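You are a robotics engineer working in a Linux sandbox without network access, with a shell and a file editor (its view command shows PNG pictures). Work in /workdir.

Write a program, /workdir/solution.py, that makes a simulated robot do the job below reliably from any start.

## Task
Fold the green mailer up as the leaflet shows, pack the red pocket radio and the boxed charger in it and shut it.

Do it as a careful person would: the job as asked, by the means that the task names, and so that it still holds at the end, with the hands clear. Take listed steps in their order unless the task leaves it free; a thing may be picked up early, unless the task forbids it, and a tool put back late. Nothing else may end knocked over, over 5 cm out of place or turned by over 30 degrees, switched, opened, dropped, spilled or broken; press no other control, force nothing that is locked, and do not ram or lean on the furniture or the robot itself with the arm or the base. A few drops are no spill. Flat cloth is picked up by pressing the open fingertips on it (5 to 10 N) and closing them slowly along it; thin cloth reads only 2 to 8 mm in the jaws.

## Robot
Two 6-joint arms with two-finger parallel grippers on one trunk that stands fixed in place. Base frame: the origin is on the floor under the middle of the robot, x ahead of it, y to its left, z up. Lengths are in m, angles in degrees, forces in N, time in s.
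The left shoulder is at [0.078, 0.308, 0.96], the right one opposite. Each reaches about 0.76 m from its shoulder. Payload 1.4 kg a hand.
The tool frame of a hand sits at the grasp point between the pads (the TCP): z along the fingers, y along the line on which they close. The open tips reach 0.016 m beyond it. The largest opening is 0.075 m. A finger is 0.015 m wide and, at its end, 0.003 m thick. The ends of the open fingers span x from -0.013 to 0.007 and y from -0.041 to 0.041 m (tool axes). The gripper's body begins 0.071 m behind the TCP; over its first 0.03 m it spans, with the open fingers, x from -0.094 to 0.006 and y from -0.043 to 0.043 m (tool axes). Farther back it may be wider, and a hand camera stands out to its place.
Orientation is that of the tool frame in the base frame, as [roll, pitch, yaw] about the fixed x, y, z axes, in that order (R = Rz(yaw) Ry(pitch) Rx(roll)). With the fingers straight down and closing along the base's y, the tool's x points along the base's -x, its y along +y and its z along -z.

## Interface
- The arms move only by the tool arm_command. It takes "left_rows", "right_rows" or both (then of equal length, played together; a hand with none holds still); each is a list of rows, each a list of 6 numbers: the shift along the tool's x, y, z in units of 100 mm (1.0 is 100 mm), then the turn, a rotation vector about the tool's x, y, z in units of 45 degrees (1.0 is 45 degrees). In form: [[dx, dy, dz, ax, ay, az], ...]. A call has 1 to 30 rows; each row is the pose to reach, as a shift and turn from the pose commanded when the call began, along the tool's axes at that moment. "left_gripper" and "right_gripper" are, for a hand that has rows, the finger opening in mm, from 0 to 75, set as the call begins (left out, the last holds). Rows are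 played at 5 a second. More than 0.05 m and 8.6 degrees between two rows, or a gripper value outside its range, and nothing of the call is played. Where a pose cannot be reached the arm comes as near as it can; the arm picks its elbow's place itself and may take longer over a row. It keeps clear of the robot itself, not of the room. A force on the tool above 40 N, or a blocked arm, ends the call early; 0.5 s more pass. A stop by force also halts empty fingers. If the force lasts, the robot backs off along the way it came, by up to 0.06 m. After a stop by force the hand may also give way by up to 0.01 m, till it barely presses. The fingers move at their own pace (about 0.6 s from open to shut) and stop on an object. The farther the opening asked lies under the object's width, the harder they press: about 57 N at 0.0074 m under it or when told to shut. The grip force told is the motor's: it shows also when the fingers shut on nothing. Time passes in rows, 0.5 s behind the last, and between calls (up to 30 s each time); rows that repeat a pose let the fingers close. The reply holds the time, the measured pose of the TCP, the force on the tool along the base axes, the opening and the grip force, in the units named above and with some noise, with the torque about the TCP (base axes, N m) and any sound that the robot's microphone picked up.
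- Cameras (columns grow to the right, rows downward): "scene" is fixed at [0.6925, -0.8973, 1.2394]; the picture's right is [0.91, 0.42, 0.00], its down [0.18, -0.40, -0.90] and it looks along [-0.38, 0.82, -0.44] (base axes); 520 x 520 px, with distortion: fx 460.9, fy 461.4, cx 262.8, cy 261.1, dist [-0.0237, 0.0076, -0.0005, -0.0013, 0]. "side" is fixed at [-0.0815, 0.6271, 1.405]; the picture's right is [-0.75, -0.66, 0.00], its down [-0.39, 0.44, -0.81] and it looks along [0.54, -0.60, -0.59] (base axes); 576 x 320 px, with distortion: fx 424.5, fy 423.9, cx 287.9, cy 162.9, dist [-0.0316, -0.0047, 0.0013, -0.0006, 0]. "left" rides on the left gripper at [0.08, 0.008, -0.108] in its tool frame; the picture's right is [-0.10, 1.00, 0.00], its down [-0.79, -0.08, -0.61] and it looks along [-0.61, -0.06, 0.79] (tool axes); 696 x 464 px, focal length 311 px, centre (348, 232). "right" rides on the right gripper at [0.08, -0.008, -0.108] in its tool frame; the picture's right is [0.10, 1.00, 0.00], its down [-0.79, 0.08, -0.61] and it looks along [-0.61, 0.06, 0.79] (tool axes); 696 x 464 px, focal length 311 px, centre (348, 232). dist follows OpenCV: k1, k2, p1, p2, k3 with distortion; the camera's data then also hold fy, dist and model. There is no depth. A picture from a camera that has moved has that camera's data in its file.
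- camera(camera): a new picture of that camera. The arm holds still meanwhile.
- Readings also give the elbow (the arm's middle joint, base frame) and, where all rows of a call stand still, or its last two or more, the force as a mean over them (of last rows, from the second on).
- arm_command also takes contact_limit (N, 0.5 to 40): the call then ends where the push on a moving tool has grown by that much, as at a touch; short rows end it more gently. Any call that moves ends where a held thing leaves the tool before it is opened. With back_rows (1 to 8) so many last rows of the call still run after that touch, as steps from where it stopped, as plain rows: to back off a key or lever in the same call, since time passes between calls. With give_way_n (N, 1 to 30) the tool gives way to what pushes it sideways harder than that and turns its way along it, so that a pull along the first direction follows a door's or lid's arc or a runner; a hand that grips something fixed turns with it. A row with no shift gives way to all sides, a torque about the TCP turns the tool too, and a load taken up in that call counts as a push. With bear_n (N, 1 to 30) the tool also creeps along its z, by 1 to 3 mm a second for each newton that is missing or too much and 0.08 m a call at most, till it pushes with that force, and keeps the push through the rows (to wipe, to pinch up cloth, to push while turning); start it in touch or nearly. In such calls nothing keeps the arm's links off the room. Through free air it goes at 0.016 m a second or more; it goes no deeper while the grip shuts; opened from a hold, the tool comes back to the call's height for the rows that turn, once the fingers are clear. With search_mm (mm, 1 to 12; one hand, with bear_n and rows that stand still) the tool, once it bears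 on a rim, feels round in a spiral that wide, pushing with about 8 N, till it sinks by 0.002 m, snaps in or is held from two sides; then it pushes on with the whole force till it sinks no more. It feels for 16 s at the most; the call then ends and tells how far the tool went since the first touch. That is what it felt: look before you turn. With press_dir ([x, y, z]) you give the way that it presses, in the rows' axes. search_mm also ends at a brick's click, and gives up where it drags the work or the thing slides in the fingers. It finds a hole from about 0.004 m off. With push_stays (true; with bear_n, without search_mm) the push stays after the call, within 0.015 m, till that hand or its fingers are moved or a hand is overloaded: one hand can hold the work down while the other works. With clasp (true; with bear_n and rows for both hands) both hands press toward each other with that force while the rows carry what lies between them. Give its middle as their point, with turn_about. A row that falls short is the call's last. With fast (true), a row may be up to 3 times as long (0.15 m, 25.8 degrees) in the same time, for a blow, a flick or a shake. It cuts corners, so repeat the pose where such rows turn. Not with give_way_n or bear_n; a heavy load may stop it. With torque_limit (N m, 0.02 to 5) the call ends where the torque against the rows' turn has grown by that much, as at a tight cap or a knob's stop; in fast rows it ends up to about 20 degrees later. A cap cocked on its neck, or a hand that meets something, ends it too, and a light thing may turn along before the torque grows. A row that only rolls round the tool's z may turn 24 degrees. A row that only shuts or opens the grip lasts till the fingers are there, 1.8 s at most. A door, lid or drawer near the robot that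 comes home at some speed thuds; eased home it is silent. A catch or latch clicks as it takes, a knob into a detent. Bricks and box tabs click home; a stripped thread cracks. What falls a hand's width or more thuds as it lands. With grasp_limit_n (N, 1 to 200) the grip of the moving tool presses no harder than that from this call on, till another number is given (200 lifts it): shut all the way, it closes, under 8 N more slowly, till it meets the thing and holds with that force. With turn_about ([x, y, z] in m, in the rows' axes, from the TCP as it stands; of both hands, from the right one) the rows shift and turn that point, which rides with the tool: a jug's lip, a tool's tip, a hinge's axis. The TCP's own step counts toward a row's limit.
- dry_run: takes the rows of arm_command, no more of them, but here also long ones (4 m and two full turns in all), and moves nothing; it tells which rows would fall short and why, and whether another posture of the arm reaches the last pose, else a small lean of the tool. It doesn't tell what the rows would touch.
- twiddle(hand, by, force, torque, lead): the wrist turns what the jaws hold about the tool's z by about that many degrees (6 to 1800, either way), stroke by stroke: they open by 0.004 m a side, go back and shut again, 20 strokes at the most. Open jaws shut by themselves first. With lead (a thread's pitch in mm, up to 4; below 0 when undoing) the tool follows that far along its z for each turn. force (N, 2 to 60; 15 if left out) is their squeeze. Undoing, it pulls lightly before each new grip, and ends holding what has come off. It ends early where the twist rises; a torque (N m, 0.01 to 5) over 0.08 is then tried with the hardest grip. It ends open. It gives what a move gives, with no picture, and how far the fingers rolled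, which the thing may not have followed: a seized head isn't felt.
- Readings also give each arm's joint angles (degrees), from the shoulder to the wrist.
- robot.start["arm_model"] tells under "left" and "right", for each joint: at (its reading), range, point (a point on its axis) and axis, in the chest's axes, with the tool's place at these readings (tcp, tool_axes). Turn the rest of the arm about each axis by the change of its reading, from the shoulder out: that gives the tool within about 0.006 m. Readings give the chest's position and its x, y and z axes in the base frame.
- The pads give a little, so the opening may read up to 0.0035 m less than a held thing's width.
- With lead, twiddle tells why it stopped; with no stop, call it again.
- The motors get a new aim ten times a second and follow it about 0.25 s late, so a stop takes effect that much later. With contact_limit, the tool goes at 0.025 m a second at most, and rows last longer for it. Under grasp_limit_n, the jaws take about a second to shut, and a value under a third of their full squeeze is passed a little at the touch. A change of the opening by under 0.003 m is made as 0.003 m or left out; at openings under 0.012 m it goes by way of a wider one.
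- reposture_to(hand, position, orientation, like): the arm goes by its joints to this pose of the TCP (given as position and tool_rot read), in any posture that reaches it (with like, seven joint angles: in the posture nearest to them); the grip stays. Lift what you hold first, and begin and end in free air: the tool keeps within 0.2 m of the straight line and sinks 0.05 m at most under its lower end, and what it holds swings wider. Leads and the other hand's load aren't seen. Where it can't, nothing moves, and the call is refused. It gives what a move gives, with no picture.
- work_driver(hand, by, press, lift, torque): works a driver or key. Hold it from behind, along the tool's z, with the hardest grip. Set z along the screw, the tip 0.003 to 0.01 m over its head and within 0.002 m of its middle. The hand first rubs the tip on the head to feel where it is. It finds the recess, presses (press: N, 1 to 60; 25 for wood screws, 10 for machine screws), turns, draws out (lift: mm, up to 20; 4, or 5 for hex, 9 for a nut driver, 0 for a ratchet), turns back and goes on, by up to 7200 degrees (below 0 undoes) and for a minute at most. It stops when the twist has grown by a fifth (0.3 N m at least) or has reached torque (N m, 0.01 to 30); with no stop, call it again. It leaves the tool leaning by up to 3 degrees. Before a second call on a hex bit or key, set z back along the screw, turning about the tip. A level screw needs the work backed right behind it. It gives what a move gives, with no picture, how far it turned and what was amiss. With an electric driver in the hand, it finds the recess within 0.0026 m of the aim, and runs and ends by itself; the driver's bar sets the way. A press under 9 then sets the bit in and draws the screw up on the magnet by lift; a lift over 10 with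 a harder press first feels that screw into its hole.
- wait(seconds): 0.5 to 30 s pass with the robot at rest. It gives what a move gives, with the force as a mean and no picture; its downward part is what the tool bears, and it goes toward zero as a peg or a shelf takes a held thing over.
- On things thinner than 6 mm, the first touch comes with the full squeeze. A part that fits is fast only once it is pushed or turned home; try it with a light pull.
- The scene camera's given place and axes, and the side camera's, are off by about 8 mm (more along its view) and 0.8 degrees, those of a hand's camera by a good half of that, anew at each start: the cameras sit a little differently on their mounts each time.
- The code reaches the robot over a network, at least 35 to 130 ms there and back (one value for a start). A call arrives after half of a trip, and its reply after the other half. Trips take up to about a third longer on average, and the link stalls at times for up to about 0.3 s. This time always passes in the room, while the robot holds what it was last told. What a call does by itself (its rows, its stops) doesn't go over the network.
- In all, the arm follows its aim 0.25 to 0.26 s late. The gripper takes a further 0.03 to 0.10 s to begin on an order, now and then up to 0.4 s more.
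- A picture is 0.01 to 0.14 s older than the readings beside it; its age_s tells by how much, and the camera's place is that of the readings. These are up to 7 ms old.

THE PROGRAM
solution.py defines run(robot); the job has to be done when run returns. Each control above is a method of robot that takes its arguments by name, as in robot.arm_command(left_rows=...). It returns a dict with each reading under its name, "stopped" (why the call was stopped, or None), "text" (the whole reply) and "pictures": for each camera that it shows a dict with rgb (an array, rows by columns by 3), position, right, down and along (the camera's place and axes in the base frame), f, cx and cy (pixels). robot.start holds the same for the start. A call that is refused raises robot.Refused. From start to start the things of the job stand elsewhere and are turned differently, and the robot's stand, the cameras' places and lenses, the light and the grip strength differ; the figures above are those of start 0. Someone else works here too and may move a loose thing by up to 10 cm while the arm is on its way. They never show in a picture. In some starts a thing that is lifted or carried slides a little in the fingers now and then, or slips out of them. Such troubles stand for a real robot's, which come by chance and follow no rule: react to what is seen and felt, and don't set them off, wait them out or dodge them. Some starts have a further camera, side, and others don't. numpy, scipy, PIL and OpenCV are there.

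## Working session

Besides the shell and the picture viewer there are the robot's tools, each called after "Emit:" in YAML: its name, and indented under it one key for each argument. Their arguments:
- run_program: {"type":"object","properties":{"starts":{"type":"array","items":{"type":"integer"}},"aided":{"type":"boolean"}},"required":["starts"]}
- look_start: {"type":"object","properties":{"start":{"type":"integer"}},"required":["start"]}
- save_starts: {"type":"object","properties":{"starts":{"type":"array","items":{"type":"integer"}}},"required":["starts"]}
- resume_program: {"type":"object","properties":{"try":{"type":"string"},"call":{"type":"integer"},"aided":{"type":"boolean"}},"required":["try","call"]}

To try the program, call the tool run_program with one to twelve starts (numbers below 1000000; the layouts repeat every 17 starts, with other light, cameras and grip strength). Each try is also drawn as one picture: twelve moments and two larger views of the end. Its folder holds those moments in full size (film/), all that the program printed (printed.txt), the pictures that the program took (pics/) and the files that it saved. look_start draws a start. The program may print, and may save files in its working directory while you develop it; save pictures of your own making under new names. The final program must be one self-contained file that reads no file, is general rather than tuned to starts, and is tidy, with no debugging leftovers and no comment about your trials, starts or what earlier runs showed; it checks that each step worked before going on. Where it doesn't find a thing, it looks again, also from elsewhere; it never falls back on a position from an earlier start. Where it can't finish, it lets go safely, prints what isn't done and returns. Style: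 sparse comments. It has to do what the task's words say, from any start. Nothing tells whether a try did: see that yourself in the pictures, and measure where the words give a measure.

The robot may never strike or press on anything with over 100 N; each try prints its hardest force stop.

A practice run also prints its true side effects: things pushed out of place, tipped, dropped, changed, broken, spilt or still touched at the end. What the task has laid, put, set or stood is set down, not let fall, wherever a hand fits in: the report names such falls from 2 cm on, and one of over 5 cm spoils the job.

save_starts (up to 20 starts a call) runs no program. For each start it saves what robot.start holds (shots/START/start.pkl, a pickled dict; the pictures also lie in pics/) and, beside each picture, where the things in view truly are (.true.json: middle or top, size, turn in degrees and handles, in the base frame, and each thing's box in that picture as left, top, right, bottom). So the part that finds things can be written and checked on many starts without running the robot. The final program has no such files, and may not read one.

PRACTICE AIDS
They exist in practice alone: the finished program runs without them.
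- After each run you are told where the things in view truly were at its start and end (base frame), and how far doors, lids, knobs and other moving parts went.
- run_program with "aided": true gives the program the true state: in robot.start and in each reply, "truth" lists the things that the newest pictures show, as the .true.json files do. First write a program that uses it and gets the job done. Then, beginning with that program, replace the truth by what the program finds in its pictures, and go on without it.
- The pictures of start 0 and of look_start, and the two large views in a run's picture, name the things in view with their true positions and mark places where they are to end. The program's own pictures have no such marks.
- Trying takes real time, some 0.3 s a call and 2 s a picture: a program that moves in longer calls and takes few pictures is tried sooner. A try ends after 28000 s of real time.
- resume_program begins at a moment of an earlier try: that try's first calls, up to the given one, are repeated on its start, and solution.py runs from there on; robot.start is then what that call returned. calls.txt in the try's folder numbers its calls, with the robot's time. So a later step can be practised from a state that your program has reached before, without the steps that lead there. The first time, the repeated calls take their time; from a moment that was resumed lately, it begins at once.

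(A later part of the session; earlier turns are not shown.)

```bash
cd /workdir; cat src/kin.py src/card.py src/arm.py
```

```text
import cv2
import numpy as np
from scipy.ndimage import binary_fill_holes, label, map_coordinates
from scipy.optimize import least_squares
from scipy.spatial.transform import Rotation as Rot

HANDS = ('left', 'right')
SIDE = {'left': 1.0, 'right': -1.0}
UP = np.array([0.0, 0.0, 1.0])
TABLE = 0.74
JOINT_RANGE = np.array([[-148, 173], [-88, 118], [2, 175], [-88, 88], [2, 178], [-118, 118]], float)


def vec(*a):
    return np.array(a, float)


def mm(*a):
    return np.array(a, float) / 1000


def unit(v):
    return np.asarray(v, float) / np.linalg.norm(v)


def turn(axis, deg):
    return cv2.Rodrigues(unit(axis) * np.radians(deg))[0]


def pose(R=None, p=None):
    T = np.eye(4)
    if R is not None:
        T[:3, :3] = R
    if p is not None:
        T[:3, 3] = p
    return T


def inv(T):
    return pose(T[:3, :3].T, -T[:3, :3].T @ T[:3, 3])


def apply(T, pts):
    return np.asarray(pts, float) @ T[:3, :3].T + T[:3, 3]


def about(point, axis, deg):
    R = turn(axis, deg)
    return pose(R, np.asarray(point, float) - R @ point)


def nudge(x):
    """Pose of a rotation vector in degrees and a shift in millimetres."""
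    return pose(cv2.Rodrigues(np.radians(x[:3]))[0], np.asarray(x[3:]) / 1000)


def on_table(x, y, yaw):
    return pose(turn(UP, yaw), (x, y, TABLE))


def heading(deg):
    return vec(np.cos(np.radians(deg)), np.sin(np.radians(deg)), 0)


def slanted(toward, tilt, camera):
    """Tool axes: fingers tilted from straight down toward one heading, the camera on the side of another."""
    z = np.sin(np.radians(tilt)) * heading(toward) - np.cos(np.radians(tilt)) * UP
    x = turn(np.cross(heading(toward), UP), tilt) @ heading(camera)
    return np.c_[x, np.cross(z, x), z]


def wrap(deg):
    return (deg + 180.0) % 360.0 - 180.0


def yaw_of(T):
    return np.degrees(np.arctan2(T[1, 0], T[0, 0]))


def rotvec(R):
    return Rot.from_matrix(R[:3, :3]).as_rotvec()


def blend(A, B, s):
    R = A[:3, :3] @ Rot.from_rotvec(s * rotvec(A[:3, :3].T @ B[:3, :3])).as_matrix()
    return pose(R, A[:3, 3] + s * (B[:3, 3] - A[:3, 3]))


def gap(A, B):
    return np.linalg.norm(A[:3, 3] - B[:3, 3]), np.degrees(np.linalg.norm(rotvec(A[:3, :3].T @ B[:3, :3])))


def joint_lines(hand):
    s = SIDE[hand]
    y, z = 0.3 * s, 0.96
    return [(vec(0.06, y, z), vec(0, 0, -s)), (vec(0.08, y, z), vec(0, 1, 0)),
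            (vec(0.08, y, z + 0.264), vec(0, 1, 0)), (vec(0.325, y, z + 0.324), vec(0, 1, 0)),
            (vec(0.399, y, z + 0.324), vec(0, 0, s)), (vec(0.399, y, z + 0.324), vec(-s, 0, 0))]


HOME = vec(0, 0, 90, 0, 90, 0)
TOOL_HOME = np.array([[0.0, 0, 1], [0, 1, 0], [-1, 0, 0]])


def forward(hand, q):
    """Tool pose and the joints' lines for six joint angles."""
    T, lines = np.eye(4), []
    for (p, a), d in zip(joint_lines(hand), np.asarray(q) - HOME):
        lines.append((apply(T, p), T[:3, :3] @ a))
        T = T @ about(p, a, d)
    return T @ pose(TOOL_HOME, vec(0.5653, 0.3 * SIDE[hand], 1.24)), lines


def inverse(hand, T):
    """Joint angles for a tool pose (elbow up), or None where it is too far."""
    s = SIDE[hand]
    w = apply(T, vec(-0.044, 0, -0.1663)) - vec(0.06, 0.3 * s, 0.96)
    bearing = np.arctan2(w[1], w[0])
    c, n = np.cos(bearing), np.sin(bearing)
    R = np.array([[c, n, 0], [-n, c, 0], [0, 0, 1]]) @ T[:3, :3]
    swing = np.arcsin(np.clip(R[1, 2], -1, 1))
    pitch = np.arctan2(-R[2, 2], R[0, 2])
    r = np.hypot(w[0], w[1]) - 0.02 - 0.074 * np.cos(pitch)
    h = w[2] + 0.074 * np.sin(pitch)
    a, b, d = 0.264, np.hypot(0.245, 0.06), np.hypot(r, h)
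    if not abs(a - b) + 0.01 < d < a + b:
        return None
    q2 = np.arctan2(r, h) - np.arccos((a * a + d * d - b * b) / (2 * a * d))
    q3 = np.pi - np.arccos((a * a + b * b - d * d) / (2 * a * b)) + np.arctan2(0.06, 0.245)
    q4 = pitch - q2 - q3 + np.pi / 2
    y5 = vec(-np.sin(swing) * np.cos(pitch), np.cos(swing), np.sin(swing) * np.sin(pitch))
    roll = np.arctan2(R[:, 0] @ y5, R[:, 1] @ y5)
    return np.degrees([-s * bearing, q2, q3, q4, np.pi / 2 + s * swing, -s * roll])


def margin(hand, T):
    """Degrees left to the nearest joint limit; below zero where the pose can't be reached."""
    q = inverse(hand, T)
    if q is None:
        return -50.0
    stretch = q[2] - 26.0
    return min(np.min(q - JOINT_RANGE[:, 0]), np.min(JOINT_RANGE[:, 1] - q), stretch)


CARD = 2.7


def mirrored(half):
    return half + [(-x, y) for x, y in half[::-1]]


def panel_table():
    """The flat blank in mm (x right, y toward the lid): parent, point and axis of the crease, outline."""
    panels = {
        'base': (None, None, None, mirrored([(93.2, -51.4), (93.2, 51.4)])),
        'front': ('base', (0, -51.4), (-1, 0), mirrored([(5, -100), (9, -104), (10.5, -109.4), (90, -109.4), (90, -51.4)])),
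        'back': ('base', (0, 51.4), (1, 0), mirrored([(90, 51.4), (90, 109.3)])),
        'lid': ('back', (0, 109.3), (1, 0), mirrored([(82, 109.3), (82, 201.5), (83, 209.3)])),
        'tuck': ('lid', (0, 209.3), (1, 0), mirrored([(78, 209.3), (78, 238), (76, 249), (70, 256.5), (62, 260.3)]))}
    ear = [(90, 54.3), (133, 54.3), (137.3, 58.5), (137.3, 91.5), (112, 106), (90, 107)]
    wing = [(82, 111.5), (90, 113), (100, 117), (108, 123), (118, 134.5), (131.5, 152), (131.5, 185), (82, 201.5)]
    for side, s in (('right', 1), ('left', -1)):
        for name, parent, crease, outline in (
                ('front ear', 'front', 90, [(x, -y) for x, y in ear]), ('back ear', 'back', 90, ear),
                ('outer', 'base', 93.2, [(93.2, -52.5), (151.3, -52.5), (151.3, 52.5), (93.2, 52.5)]),
                ('top', side + ' outer', 151.3, [(151.3, -48.7), (158.1, -48.7), (158.1, 48.7), (151.3, 48.7)]),
                ('inner', side + ' top', 158.1, [(158.1, -48.5), (214, -45.8), (214, 45.8), (158.1, 48.5)]),
                ('wing', 'lid', 82, wing)):
            panels[f'{side} {name}'] = (parent, (s * crease, 0), (0, -s), [(s * x, y) for x, y in outline])
    return panels


PANELS = panel_table()


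def outline_of(name):
    """Anticlockwise corners in metres."""
    pts = np.array(PANELS[name][3], float) / 1000
    return pts if cv2.contourArea(pts.astype(np.float32), True) > 0 else pts[::-1]


def rim_of(name):
    """Points along a panel's edges, with their outward normals."""
    pts, normals, corners = [], [], outline_of(name)
    for a, b in zip(corners, np.roll(corners, -1, 0)):
        length = np.linalg.norm(b - a)
        if length > 0.008:
            t = (b - a) / length
            for s in np.linspace(0.003, length - 0.003, max(2, int(length / 0.004))):
                pts.append([*(a + s * t), 0])
                normals.append([t[1], -t[0], 0])
    return np.reshape(pts, (-1, 3)), np.reshape(normals, (-1, 3))


CORNERS = {name: np.c_[outline_of(name), np.zeros(len(PANELS[name][3]))] for name in PANELS}
RIMS = {name: rim_of(name) for name in PANELS}


class Mailer:
    """Where the mailer lies and how far each crease is folded."""

    def __init__(self, place, folds=None):
        self.place = place
        self.folds = dict.fromkeys(PANELS, 0.0) | (folds or {})

    def changed(self, folds=None, place=None):
        return Mailer(self.place if place is None else place, self.folds | (folds or {}))

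    def frames(self):
        """For each panel, the pose that takes its flat middle plane to where it is."""
        out = {}
        for name, (parent, point, axis, _) in PANELS.items():
            if parent is None:
                out[name] = self.place @ pose(p=mm(0, 0, CARD / 2))
            elif self.folds[name]:
                out[name] = out[parent] @ about(mm(*point, 0), (*axis, 0), self.folds[name])
            else:
                out[name] = out[parent]
        return out

    def corners(self):
        return [apply(T, CORNERS[name]) for name, T in self.frames().items()]


TIP = mm(1, 0, 16)
STIFFNESS = np.radians(vec(78, 78, 78, 15, 15, 15))
FLEX = vec(0.03, 0.04, 0.05, 0.35, 0.45, 0.1)
FRICTION_LAG = vec(0.1, 0.3, 0.3, 0.2, 0.2, 0.2)


class Trouble(Exception):
    pass


def weight_torques(hand, q):
    T, lines = forward(hand, q)
    p = [point for point, _ in lines]
    masses = [(0.8, (p[1] + p[2]) / 2, 1), (0.4, p[2], 1), (0.6, (p[2] + p[3]) / 2, 2), (0.4, p[3], 2),
              (0.4, p[4], 3), (0.9, apply(T, mm(-40, 0, -90)), 5)]
    out = np.zeros(6)
    for j, (point, axis) in enumerate(lines):
        lever = sum(m * (c - point) for m, c, last in masses if last >= j)
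        out[j] = 9.8 * (lever[0] * axis[1] - lever[1] * axis[0])
    return out


def camera_pose(picture):
    u, _, vt = np.linalg.svd(np.c_[picture['right'], picture['down'], picture['along']])
    return pose(u @ vt, picture['position'])


def tool_pose(reply, hand):
    return pose(Rot.from_euler('xyz', reply[hand + '_tool_rot'], degrees=True).as_matrix(), reply[hand + '_position'])


class Arm:
    """Translates between the poses that the motors read and the true ones."""

    def __init__(self, hand, start):
        self.hand = hand
        self.offsets, self.flex, self.base = np.zeros(6), FLEX.copy(), np.eye(4)
        self.drift = np.zeros(6)
        self.sent = self.wanted = self.read = tool_pose(start, hand)
        self.stated_mount = inv(self.read) @ camera_pose(start['pictures'][hand])
        self.mount = self.stated_mount
        self.opening = 75.0

    def true(self, read=None):
        q = inverse(self.hand, self.read if read is None else read)
        load = STIFFNESS * (q - inverse(self.hand, self.wanted)) if read is None else 0.0
        return self.base @ forward(self.hand, q + self.offsets + self.flex * (weight_torques(self.hand, q) + load))[0]

    def reading_for(self, T):
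        q = inverse(self.hand, inv(self.base) @ T)
        if q is None:
            raise Trouble(f'the {self.hand} hand cannot reach so far')
        q = q - self.offsets
        return forward(self.hand, q - self.flex * weight_torques(self.hand, q))[0]

    def slack(self, T):
        try:
            return margin(self.hand, self.reading_for(T))
        except Trouble:
            return -50.0

    def pushing(self, T, force, point=TIP):
        """The aim that makes the soft arm exert a force with the tool at T."""
        q = inverse(self.hand, inv(self.base) @ T)
        if q is None:
            raise Trouble(f'the {self.hand} hand cannot reach so far')
        tool, lines = forward(self.hand, q)
        torques = np.array([np.cross(axis, apply(tool, point) - c) @ force for c, axis in lines])
        return self.base @ forward(self.hand, q + torques * (1 / STIFFNESS + FLEX))[0]

    def ahead_of_friction(self, before, after):
        """The command that brings the readings to a pose in spite of the joints' friction."""
        q0, q1 = inverse(self.hand, before), inverse(self.hand, after)
        if q0 is None or q1 is None:
            raise Trouble(f'the {self.hand} hand cannot reach so far')
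        self.drift = np.clip(self.drift + 2.0 * (q1 - q0), -FRICTION_LAG, FRICTION_LAG)
        return forward(self.hand, q1 + self.drift)[0]


class Rig:
    mending = False
    clicks = 0

    def __init__(self, robot):
        self.robot, self.reply, self.clicks = robot, robot.start, 0
        self.arms = {hand: Arm(hand, robot.start) for hand in HANDS}

    def take(self, reply):
        self.reply = reply
        self.clicks += 'heard: click' in reply['text']
        for hand, arm in self.arms.items():
            arm.read = tool_pose(reply, hand)

    def settle(self, hand):
        """Make the pose that the controller holds a known one."""
        arm = self.arms[hand]
        angles = Rot.from_matrix(arm.read[:3, :3]).as_euler('xyz', degrees=True)
        arm.sent = arm.wanted = arm.read
        arm.drift = np.zeros(6)
        self.take(self.robot.reposture_to(hand=hand, position=arm.read[:3, 3].tolist(), orientation=angles.tolist(),
                                          like=list(self.reply[hand + '_joint angles'])))

    def move(self, paths, grips=None, speed=0.03, spin=6.5, rest=0, **options):
        """Lead the hands through lists of true poses, in step; tells whether they got to the end."""
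        grips = grips or {}
        paths = {hand: [path] if isinstance(path, np.ndarray) else list(path) for hand, path in paths.items()}
        count = max([len(path) for path in paths.values()], default=1)
        legs = {}
        for hand in sorted({*paths, *grips}):
            arm = self.arms[hand]
            stops = [arm.wanted] + [arm.reading_for(T) for T in paths.get(hand, [])]
            legs[hand] = stops + stops[-1:] * (count + 1 - len(stops))
        rows = {hand: [] for hand in legs}
        for i in range(count):
            size = np.max([gap(stops[i], stops[i + 1]) for stops in legs.values()], 0)
            n = max(1, int(np.ceil(max(size[0] / speed, size[1] / spin) - 1e-6)))
            for hand, stops in legs.items():
                rows[hand] += [blend(stops[i], stops[i + 1], (k + 1) / n) for k in range(n)]
        for hand in rows:
            rows[hand] += rows[hand][-1:] * rest
        for i in range(0, len(next(iter(rows.values()))), 30):
            if not self.play({hand: r[i:i + 30] for hand, r in rows.items()}, grips, options):
                return False
        return True

    def play(self, rows, grips, options):
        call, sent = {}, {}
        for hand, poses in rows.items():
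            arm = self.arms[hand]
            commands = [arm.ahead_of_friction(a, b) for a, b in zip([arm.wanted] + poses, poses)]
            steps = [inv(arm.sent) @ T for T in commands]
            call[hand + '_rows'] = [[*(10 * T[:3, 3]), *(np.degrees(rotvec(T)) / 45)] for T in steps]
            sent[hand] = commands[-1]
            if hand in grips:
                call[hand + '_gripper'] = arm.opening = float(grips[hand])
        self.take(self.robot.arm_command(**call, **options))
        stopped, text = self.reply['stopped'], self.reply['text']
        astray = [hand for hand in HANDS if stopped or f'{hand} hand out of reach' in text]
        for hand, T in sent.items():
            self.arms[hand].sent, self.arms[hand].wanted = T, rows[hand][-1]
        bystanders = {hand: self.arms[hand].true(self.arms[hand].wanted) for hand in astray if hand not in rows}
        for hand in astray:
            self.settle(hand)
        if bystanders and not self.mending:
            self.mending = True
            self.move(bystanders, speed=0.02, spin=4)
            self.mending = False
        return not astray

    def width(self, hand):
        return 1000 * self.reply[hand + '_grip_width']

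    def look(self, camera):
        picture = self.robot.camera(camera=camera)['pictures'][camera]
        view = View(picture, camera)
        if camera in self.arms:
            view.tool = view.pose @ inv(self.arms[camera].stated_mount)
            self.locate(view)
        return view

    def locate(self, view):
        arm = self.arms[view.camera]
        view.pose = arm.true(view.tool) @ arm.mount
```

```bash
cd /workdir; cat src/see.py src/scene.py src/calib.py
```

```text
class View:
    """A picture with its camera."""

    def __init__(self, picture, camera):
        self.camera, self.pose, self.tool = camera, camera_pose(picture), None
        self.rgb = np.ascontiguousarray(picture['rgb'], np.uint8)
        self.focal = vec(picture['f'], picture.get('fy', picture['f']))
        self.centre = vec(picture['cx'], picture['cy']) - 0.5
        self.dist = picture.get('dist')
        r, g, b = cv2.split(cv2.GaussianBlur(self.rgb.astype(np.float32), (0, 0), 0.8))
        self.tint = g - r
        self.green = (g - np.maximum(r, b) > 0.2 * g + 3) & (g > 22)
        self.plain = (g - r < 0.1 * g) & (r > 75)

    def project(self, pts, camera=None):
        q = apply(inv(self.pose if camera is None else camera), pts)
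        xy = q[..., :2] / np.maximum(q[..., 2:], 0.005)
        if self.dist is not None:
            k1, k2, p1, p2, k3 = self.dist
            x, y = xy[..., 0], xy[..., 1]
            r2 = np.minimum(x * x + y * y, 1.5)
            k = 1 + r2 * (k1 + r2 * (k2 + r2 * k3))
            xy = np.stack([x * k + 2 * p1 * x * y + p2 * (r2 + 2 * x * x),
                           y * k + p1 * (r2 + 2 * y * y) + 2 * p2 * x * y], -1)
        return np.clip(xy * self.focal + self.centre, -9000, 9000)

    def sample(self, image, uv, outside=0.0):
        return map_coordinates(np.asarray(image, np.float32), [uv[..., 1], uv[..., 0]], order=1, cval=outside)

    def flattened(self, pts, step):
        """The colours at a grid of points that lie a step apart."""
        distance = np.linalg.norm(pts[len(pts) // 2, len(pts) // 2] - self.pose[:3, 3])
        rgb = cv2.GaussianBlur(self.rgb.astype(np.float32), (0, 0), 0.4 * step * self.focal[0] / distance)
        return cv2.remap(rgb, self.project(pts).astype(np.float32), None, cv2.INTER_LINEAR)

    def faces(self, mailer):
        """For each panel, the pose of the face that the camera sees."""
        out = {}
        for name, T in mailer.frames().items():
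            facing = np.sign((self.pose[:3, 3] - T[:3, 3]) @ T[:3, 2])
            out[name] = T @ pose(p=mm(0, 0, facing * CARD / 2))
        return out

    def silhouette(self, mailer):
        mask = np.zeros(self.green.shape, np.uint8)
        for name, T in self.faces(mailer).items():
            pts = clipped(apply(T, CORNERS[name]), self.pose)
            if len(pts) > 2:
                cv2.fillPoly(mask, [np.round(self.project(pts) * 8).astype(np.int32)], 1, shift=3)
        return mask

    def edges(self, mailer, reach):
        """Matches of the mailer's outline with the picture's green edges, sought up to reach pixels away."""
        mask = cv2.morphologyEx(self.silhouette(mailer), cv2.MORPH_CLOSE, np.ones((7, 7), np.uint8))
        frames = mailer.frames()
        names, local, uv, tangent, outward = [], [], [], [], []
        for name, T in self.faces(mailer).items():
            pts, normals = RIMS[name]
            ahead = apply(inv(self.pose) @ T, pts)[:, 2] > 0.03
            pts, normals = pts[ahead], normals[ahead]
            here = self.project(apply(T, pts))
            names += [name] * len(pts)
            local.append(apply(inv(frames[name]) @ T, pts))
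            uv.append(here)
            tangent.append(self.project(apply(T, pts + 0.001 * np.cross(UP, normals))) - here)
            outward.append(self.project(apply(T, pts + 0.001 * normals)) - here)
        local, uv, tangent, outward = map(np.vstack, (local, uv, tangent, outward))
        normal = tangent[:, ::-1] * (1, -1) / (np.linalg.norm(tangent, axis=1)[:, None] + 1e-9)
        normal *= np.sign((normal * outward).sum(1))[:, None]
        rim = (self.sample(mask, uv + 2.5 * normal, 1) < 0.1) & (self.sample(mask, uv - 2.5 * normal) > 0.9)
        names, local, uv, normal = np.array(names)[rim], local[rim], uv[rim], normal[rim]
        steps = np.arange(-reach - 5, reach + 5.1, 0.5)
        line = uv[:, None] + normal[:, None] * steps[:, None]
        tint = self.sample(self.tint, line, np.nan)
        drop = np.nan_to_num(tint[:, 8:-12] - tint[:, 12:-8])
        drop *= self.sample(self.plain, line[:, 20:]) * self.sample(self.green, line[:, 4:-16]) > 0.5
        best = np.clip((drop * (1 - 0.3 * (steps[10:-10] / reach) ** 2)).argmax(1), 1, drop.shape[1] - 2)
        a, b, c = (drop[np.arange(len(best)), best + k] for k in (-1, 0, 1))
        shift = steps[10:-10][best] + np.clip(0.25 * (a - c) / np.minimum(a - 2 * b + c, -1e-3), -0.5, 0.5)
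        ok = (b > 9) & (np.abs(shift) < reach - 0.3)
        return Edges(self, names[ok], local[ok], (uv + normal * shift[:, None])[ok], normal[ok])


class Edges:
    def __init__(self, view, names, local, uv, normal):
        self.view, self.names, self.local, self.uv, self.normal = view, names, local, uv, normal
        self.groups = {name: names == name for name in set(names)}

    def points(self, frames):
        pts = np.zeros_like(self.local)
        for name, group in self.groups.items():
            pts[group] = apply(frames[name], self.local[group])
        return pts

    def misses(self, pts, camera=None):
        return ((self.view.project(pts, camera) - self.uv) * self.normal).sum(1)


def clipped(pts, camera):
    """The part of a polygon that lies before the camera."""
    depth = (pts - camera[:3, 3]) @ camera[:3, 2] - 0.02
    if depth.min() > 0:
        return pts
    out = []
    for a, b, da, db in zip(pts, np.roll(pts, -1, 0), depth, np.roll(depth, -1)):
        if da > 0:
            out.append(a)
        if da * db < 0:
            out.append(a + (b - a) * da / (da - db))
    return np.array(out)


CELL = 0.005
GRID = np.stack(np.meshgrid(np.arange(-0.1, 1.05, CELL), np.arange(-0.8, 0.8, CELL), [TABLE], indexing='ij'), -1)[:, :, 0]


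def from_above(view, image, height=0.0):
    pts = GRID + height * UP
    ahead = (pts - view.pose[:3, 3]) @ view.pose[:3, 2] > 0.6 * np.linalg.norm(pts - view.pose[:3, 3], axis=-1)
    return view.sample(image, view.project(pts)) * ahead


def find_blank(views):
    """Rough place of the flat blank, and the share of it that was seen."""
    evidence = np.mean([from_above(v, v.green.astype(np.float32) - v.plain) for v in views], 0).astype(np.float32)
    best, half = (-np.inf,), 56
    for yaw in range(0, 360, 4):
        shape = np.zeros((2 * half + 1, 2 * half + 1), np.float32)
        for pts in Mailer(pose(turn(UP, yaw))).corners():
            cv2.fillPoly(shape, [np.round((pts[:, 1::-1] / CELL + half) * 8).astype(np.int32)], 1.0, shift=3)
        padded = cv2.copyMakeBorder(evidence, half, half, half, half, cv2.BORDER_CONSTANT)
        score = cv2.matchTemplate(padded, cv2.GaussianBlur(shape, (0, 0), 1.5), cv2.TM_CCORR) / shape.sum()
        i, j = np.unravel_index(score.argmax(), score.shape)
        best = max(best, (score[i, j], *GRID[i, j, :2], yaw))
    return on_table(*best[1:]), best[0]


def register(view, mailer, reaches=(40, 25, 15, 8, 5, 3, 3)):
    """Move the view's camera till the mailer fits the picture; gives the weights of that pose, or None."""
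    start = view.pose
    for reach in reaches:
        edges = view.edges(mailer, reach)
        if len(edges.uv) < 60:
            break
        pts = edges.points(mailer.frames())
        fit = least_squares(lambda x: np.r_[edges.misses(pts, view.pose @ nudge(x[:6])) + x[6], reach * x[6] / 2],
                            np.zeros(7), loss='cauchy', f_scale=max(0.7, reach / 6), x_scale=[1, 1, 1, 4, 4, 4, 1], ftol=1e-4)
        view.pose = view.pose @ nudge(fit.x[:6])
    else:
        if np.sum(np.abs(fit.fun) < 1) > 100 and np.median(np.abs(fit.fun)) < 0.7:
            spread = 2.5 * np.linalg.inv(fit.jac.T @ fit.jac)[:6, :6] + np.diag(vec(0.08, 0.08, 0.08, 0.3, 0.3, 0.3) ** 2)
            return np.linalg.cholesky(np.linalg.inv(spread)).T
    view.pose = start
    return None


FINGER_CORNERS = np.array([mm(6.8, 39, 14.5), mm(6.8, -39, 14.5)])


def finger_corners(views, mount):
    """Pixels of the two open fingertips: they alone are dark in every picture."""
    bright = cv2.GaussianBlur(np.max([v.rgb[..., 1] for v in views], 0).astype(np.float32), (0, 0), 0.6)
    found = []
    for u, v in np.round(views[0].project(FINGER_CORNERS, mount)).astype(int):
        patch = cv2.resize(bright[v - 35:v + 55, u - 45:u + 45], None, fx=4, fy=4, interpolation=cv2.INTER_CUBIC)
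        finger, behind = np.percentile(patch[-60:], 12), np.percentile(patch[:140], 25)
        _, labels = cv2.connectedComponents((patch < (finger + behind) / 2).astype(np.uint8))
        bottom = labels[-1][labels[-1] > 0]
        if not len(bottom):
            return None
        rows, cols = np.nonzero(labels == np.bincount(bottom).argmax())
        top, middle = rows.min(), cols[rows < rows.min() + 7].mean()
        if top < 20:
            return None
        found.append([u - 45 + (middle + 0.5) / 4 - 0.5, v - 35 + top / 4 - 0.5])
    return np.array(found)


def refine(mailer, views, doubts, reaches=(30, 18, 10, 6, 3, 3)):
    """Fit the mailer's place, and the creases whose doubt in degrees is given, to the pictures' edges."""
    def tried(x):
        return mailer.changed({name: mailer.folds[name] + d for name, d in zip(doubts, x[3:])},
                              mailer.place @ nudge((0, 0, x[0], x[1], x[2], 0)))

    def misses(x):
        frames = tried(x).frames()
        px = np.concatenate([e.misses(e.points(frames)) for e in found]) / max(1.0, reach / 5)
        return np.r_[np.sign(px) * np.sqrt(np.log1p(px * px)), 2 * x / spread]

    x, spread = np.zeros(3 + len(doubts)), vec(6, 15, 15, *doubts.values())
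    for reach in reaches:
        found = [view.edges(tried(x), reach) for view in views]
        fit = least_squares(misses, x, ftol=1e-3, max_nfev=12)
        x = fit.x
    return tried(x), int(np.sum(np.abs(fit.fun[:-len(x)]) < 1.1))


def cell_of(points):
    index = np.round((np.asarray(points)[..., :2] - GRID[0, 0, :2]) / CELL).astype(int)
    return tuple(np.moveaxis(np.clip(index, 0, np.array(GRID.shape[:2]) - 1), -1, 0))


def footprint(polygons):
    mask = np.zeros(GRID.shape[:2], np.uint8)
    for pts in polygons:
        cv2.fillPoly(mask, [np.stack(cell_of(pts)[::-1], -1).astype(np.int32)], 1)
    return mask > 0


def distance_from(mask):
    return CELL * cv2.distanceTransform((~mask).astype(np.uint8), cv2.DIST_L2, 5)


class Table:
    """The near edge and the ends of the top: of the cells that have the colour found round the blank."""

    def __init__(self, views, mailer):
        blank, votes = distance_from(footprint(mailer.corners())), 0
        for view in views:
            rgb = cv2.GaussianBlur(view.rgb.astype(np.float32), (0, 0), 1)
            rgb = np.stack([from_above(view, rgb[..., k]) for k in range(3)], -1)
            sample = (blank < 0.15) & (from_above(view, view.plain) > 0.9)
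            if sample.sum() > 200:
                ratio = np.log((rgb + 1) / np.median(rgb[sample], 0))
                votes = votes + ((np.ptp(ratio, axis=-1) < 0.09) & (np.abs(ratio[..., 1]) < 0.6))
        labels = label(cv2.morphologyEx((votes >= 2).astype(np.uint8), cv2.MORPH_OPEN, np.ones((3, 3), np.uint8)) | (blank < 0.02))[0]
        top = labels == labels[cell_of(mailer.place[:3, 3])]
        x, y = GRID[:, 0, 0], GRID[0, :, 1]
        self.near = np.percentile(x[top.argmax(0)][top.any(0)], 35)
        band = top[(x > self.near + 0.02) & (x < self.near + 0.3) & top.any(1)]
        self.right, self.left = np.percentile(y[band.argmax(1)], 25), np.percentile(y[::-1][band[:, ::-1].argmax(1)], 60)

    def margin(self, points):
        x, y = points[..., 0], points[..., 1]
        return np.minimum(x - self.near, np.minimum(y - self.right, self.left - y))


class Stand:
    """The leaflet's stand, placed by the right end of its foot."""
    WIDTH, DEPTH, HEIGHT, BORDER = 0.42, 0.193, 0.265, 0.012

    def __init__(self, x, y, yaw):
        self.place = on_table(x, y, yaw)

    def clearance(self, points):
        x, y, z = np.moveaxis(apply(inv(self.place), points), -1, 0)
        ahead = (z * self.DEPTH - x * self.HEIGHT) / np.hypot(self.DEPTH, self.HEIGHT)
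        sides = np.stack([ahead, x - self.DEPTH, -y, y - self.WIDTH, z - self.HEIGHT])
        return np.linalg.norm(np.maximum(sides, 0), axis=0) + np.minimum(sides.max(0), 0)


def find_stand(views, mailer):
    """The slope on which the leaflet's green figures lie alike in all pictures, or None."""
    along, up = np.meshgrid(np.arange(-0.7, 0.7, 0.01), np.arange(0.02, 0.2, 0.01), indexing='ij')
    slope = np.stack([up * Stand.DEPTH / Stand.HEIGHT, along, up], -1)
    marks = []
    for view in views:
        free = cv2.dilate(view.silhouette(mailer), np.ones((15, 15), np.uint8)) == 0
        figure = cv2.GaussianBlur((view.green & free).astype(np.float32), (0, 0), 2)
        if figure.sum() > 800:
            marks.append((view, figure, (view.rgb[..., 1] > 45) * (1 - figure)))
    if len(marks) < 2:
        return None

    def agreement(x, yaw):
        pts = apply(on_table(x, 0.25, yaw), slope)
        green, other = np.moveaxis([[view.sample(image, view.project(pts)) for image in images] for view, *images in marks], 1, 0)
        return (green.sum(0) ** 2 - (green ** 2).sum(0) - 0.75 * green.sum(0) * other.sum(0)) / (1 + (green + other).sum(0))

    x, yaw = 0.6, 0.0
    for xs, yaws in ((np.arange(-0.26, 0.2, 0.015), range(-21, 22, 7)), (np.arange(-0.012, 0.013, 0.004), np.arange(-6, 7, 1.5))):
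        x, yaw = max(((x + dx, yaw + d) for dx in xs for d in yaws), key=lambda p: agreement(*p).clip(0).sum())
    profile = agreement(x, yaw).clip(0).sum(1)
    span = int(round((Stand.WIDTH - 2 * Stand.BORDER) / 0.01))
    first = np.convolve(np.minimum(profile, 0.25 * profile.max()), np.ones(span), 'valid').argmax()
    return Stand(*apply(on_table(x, 0.25, yaw), (0, along[first, 0] - Stand.BORDER, 0))[:2], yaw)


class Item:
    """A small box on the table: its size in mm, a rough drawing of its top, and its place with x along its length."""

    def __init__(self, name, size, drawing):
        self.name, self.size, self.place = name, vec(*size), None
        self.top = np.zeros((size[1], size[0], 3), np.float32)
        for x0, y0, x1, y1, colour in drawing:
            self.top[y0:y1, x0:x1] = colour

    def corners(self, place=None):
        return apply(self.place if place is None else place, vec((1, 1, 0), (-1, 1, 0), (-1, -1, 0), (1, -1, 0)) * self.size / 2000)

    def match(self, views, near, span, step, yaws):
        """The best likeness to the drawing within a span of a point, in the mean of two views, and its place."""
        top = shades(cv2.resize(self.top, tuple(2 * np.round(self.size[:2] / step / 2000 - 0.5).astype(int) + 1), interpolation=cv2.INTER_AREA))
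        top -= top.mean((0, 1))
        half, size = int((span + 0.06) / step), top.shape[1::-1]
        line = np.arange(-half, half + 1) * step
        pts = np.stack(np.meshgrid(line, line, [0]), -1)[:, :, 0] + (near[0], near[1], TABLE + self.size[2] / 1000)
        patches = [shades(view.flattened(pts, step)) for view in views]
        inside, best = np.hypot(*np.meshgrid(line, line)) < span, (-1.0, 0, 0, 0)
        for yaw in yaws:
            scores = []
            for patch in patches:
                patch = cv2.warpAffine(patch, cv2.getRotationMatrix2D((half, half), yaw, 1), patch.shape[:2])
                spread = (cv2.blur(patch * patch, size) - cv2.blur(patch, size) ** 2).sum(-1) + 0.004
                product = sum(cv2.filter2D(patch[..., k], -1, top[..., k]) for k in range(3))
                scores.append(product / np.sqrt(spread * np.sum(top * top) * size[0] * size[1]))
            score = np.sort(scores, 0)[-2:].mean(0) * inside
            i, j = np.unravel_index(score.argmax(), score.shape)
            best = max(best, (score[i, j], yaw, line[j], line[i]))
        return best[0], on_table(near[0], near[1], best[1]) @ pose(p=(*best[2:], 0))

    def find(self, views, near, span):
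        """Update the place from these views; tells whether it is seen in them."""
        rough, place = self.match(views, near, span, 0.003 if span < 0.3 else 0.0045, range(0, 360, 12))
        likeness, place = self.match(views, place[:3, 3], 0.009, 0.001, yaw_of(place) + np.arange(-10, 11, 2))
        self.scores = rough, likeness
        if likeness > 0.5:
            self.place = place
        return likeness > 0.5


def shades(rgb):
    """Brightness and two hues, free of the light's strength and cast but for a constant."""
    r, g, b = cv2.split(np.log(rgb + 25))
    return cv2.merge([(r + g + b) / 3, r - g, b - g])


def job_items():
    red, blue, light, dark = (170, 30, 25), (50, 95, 160), (205, 205, 205), (60, 60, 60)
    return [Item('radio', (98, 56, 18), [(0, 0, 98, 56, red), (3, 3, 95, 53, light), (9, 8, 44, 48, (180, 180, 180)),
                                         (51, 35, 89, 50, dark), (58, 18, 67, 27, dark), (76, 18, 85, 27, dark)]),
            Item('charger', (75, 48, 17), [(0, 0, 75, 48, light), (0, 32, 75, 48, blue), (6, 35, 69, 44, (125, 150, 185)),
                                           (16, 9, 58, 24, (125, 125, 125))])]


HAND_HULL = np.array([(x, s * y, z) for s in (1, -1) for x, y, z in (
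    (0, 41, 16), (-80, 60, -60), (6, 60, -60), (-94, 60, -100), (6, 60, -100), (105, 30, -95), (105, 30, -140),
    (-80, 35, -200), (-10, 35, -200))]) / 1000
PARKED = {hand: pose(slanted(0, 10, 180), (0.27, 0.43 * SIDE[hand], 0.93)) for hand in HANDS}


def viewing(target, R, distance):
    """Tool pose whose camera has the target just beyond the fingertips."""
    return pose(R, target - R @ (distance * unit((-0.48, 0, 0.87)) + mm(80, 0, -108)))


def aloft(T):
    """Whether the hand is well above the near part of the table and clear of the robot's beam."""
    x, _, z = apply(T, HAND_HULL).T
    return z.min() > TABLE + 0.08 and np.all((x > 0.16) | (z > 0.98)) and np.all(x < 0.4 + 0.5 * (z - TABLE))


def varied_views(arm, target, count, known):
    """Safe poses that show the target, with joint angles as unlike each other and the known ones as can be."""
    rng, s, pool = np.random.default_rng(len(known)), SIDE[arm.hand], []
    for _ in range(1500):
        R = slanted(s * rng.uniform(-170, 60), rng.uniform(0, 55), 180 + s * rng.uniform(-140, 50))
        T = viewing(target + rng.uniform(-0.05, 0.05, 3) * (1, 1, 0), R, rng.uniform(0.24, 0.42))
        if (R @ unit((-0.48, 0, 0.87)))[2] < -0.68 and s * apply(T, HAND_HULL)[:, 1].min() > -0.3 and aloft(T) \
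                and margin(arm.hand, T) > 6:
            pool.append((inverse(arm.hand, T), T))
    chosen, known, last = [], list(known) or [inverse(arm.hand, PARKED[arm.hand])], PARKED[arm.hand]
    while pool and len(chosen) < count:
        spread = [min(np.linalg.norm((q - k) * (1.5, 1.5, 1.5, 1, 1, 0.6)) for k in known) for q, _ in pool]
        q, T = pool.pop(int(np.argmax(spread)))
        way = [blend(A, T, t) for A in (last, PARKED[arm.hand]) for t in np.linspace(0.1, 0.9, 7)]
        if all(aloft(W) and margin(arm.hand, W) > 2 for W in way):
            chosen.append(T)
            known.append(q)
            last = T
    return chosen


class Calibration:
    """Finds the arms' and hand cameras' errors from pictures of the flat blank."""
    DOUBT = vec(1.2, 1, 1, 3, 3, 3, 0.3, 0.6, 0.05, 8, 4, 2.5, 0.5, 0.5, 0.5, 4, 4, 4, 0.1, 0.1)

    def __init__(self, rig):
        self.rig, self.places, self.sights, self.corners = rig, [], [], {}
        self.errors = np.zeros((2, len(self.DOUBT)))
        self.views = []

    def survey(self, place, count):
        """Take pictures of the blank where it lies now; gives its exact place."""
        self.places.append(place)
        self.views = []
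        for hand, arm in self.rig.arms.items():
            known = [s[1] for s in self.sights if s[0] == hand]
            good = 0
            for T in varied_views(arm, apply(place, mm(0, 50, 0)), 2 * count, known):
                self.rig.move({hand: T}, {hand: 75}, speed=0.042, spin=7.5, rest=2)
                good += self.add(self.rig.look(hand))
                if good == count:
                    break
            self.rig.move({hand: PARKED[hand]}, speed=0.042, spin=7.5)
            if good + len(known) < 3:
                raise Trouble(f'the {hand} camera did not get a clear view of the blank')
            if hand not in self.corners:
                own = [v for v in self.views if v.camera == hand]
                self.corners[hand] = (own[0], finger_corners(own, arm.stated_mount))
        self.solve()
        for view in self.views:
            self.rig.locate(view)
        return self.places[-1]

    def add(self, view):
        self.views.append(view)
        place = self.places[-1]
        weights = register(view, Mailer(place))
        if weights is None:
            place = find_blank([view])[0]
            weights = register(view, Mailer(place))
        if weights is None:
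            return False
        q = inverse(view.camera, view.tool)
        self.sights.append((view.camera, q, weight_torques(view.camera, q), len(self.places) - 1,
                            inv(view.pose) @ place, weights))
        return True

    def solve(self):
        def unpack(x):
            errors = x[:self.errors.size].reshape(2, -1)
            moved = [P @ nudge((0, 0, d[0], d[1], d[2], 0)) for P, d in zip(self.places, x[errors.size:].reshape(-1, 3))]
            for arm, e in zip(self.rig.arms.values(), errors):
                shoulder = pose(p=joint_lines(arm.hand)[0][0])
                arm.offsets, arm.base = e[:6], shoulder @ nudge(e[6:12]) @ inv(shoulder)
                arm.mount = arm.stated_mount @ nudge(e[12:18])
                arm.flex = FLEX + vec(0, 0, 0, e[18], e[19], 0)
            return errors, moved

        def misses(x):
            errors, places = unpack(x)
            out = [(errors / self.DOUBT).ravel()]
            for hand, q, torques, epoch, seen, weights in self.sights:
                arm = self.rig.arms[hand]
                D = seen @ inv(places[epoch]) @ arm.base @ forward(hand, q + arm.offsets + arm.flex * torques)[0] @ arm.mount
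                out.append(weights @ np.r_[np.degrees(cv2.Rodrigues(D[:3, :3])[0].ravel()), 1000 * D[:3, 3]])
            for hand, (view, uv) in self.corners.items():
                if uv is not None:
                    out.append((view.project(FINGER_CORNERS, self.rig.arms[hand].mount) - uv).ravel() / 0.4)
            return np.concatenate(out)

        x = np.r_[self.errors.ravel(), np.zeros(3 * len(self.places))]
        x = least_squares(misses, x, max_nfev=6).x
        self.fit = least_squares(misses, x, loss='soft_l1', f_scale=2.0, max_nfev=8)
        self.errors, self.places = unpack(self.fit.x)
```

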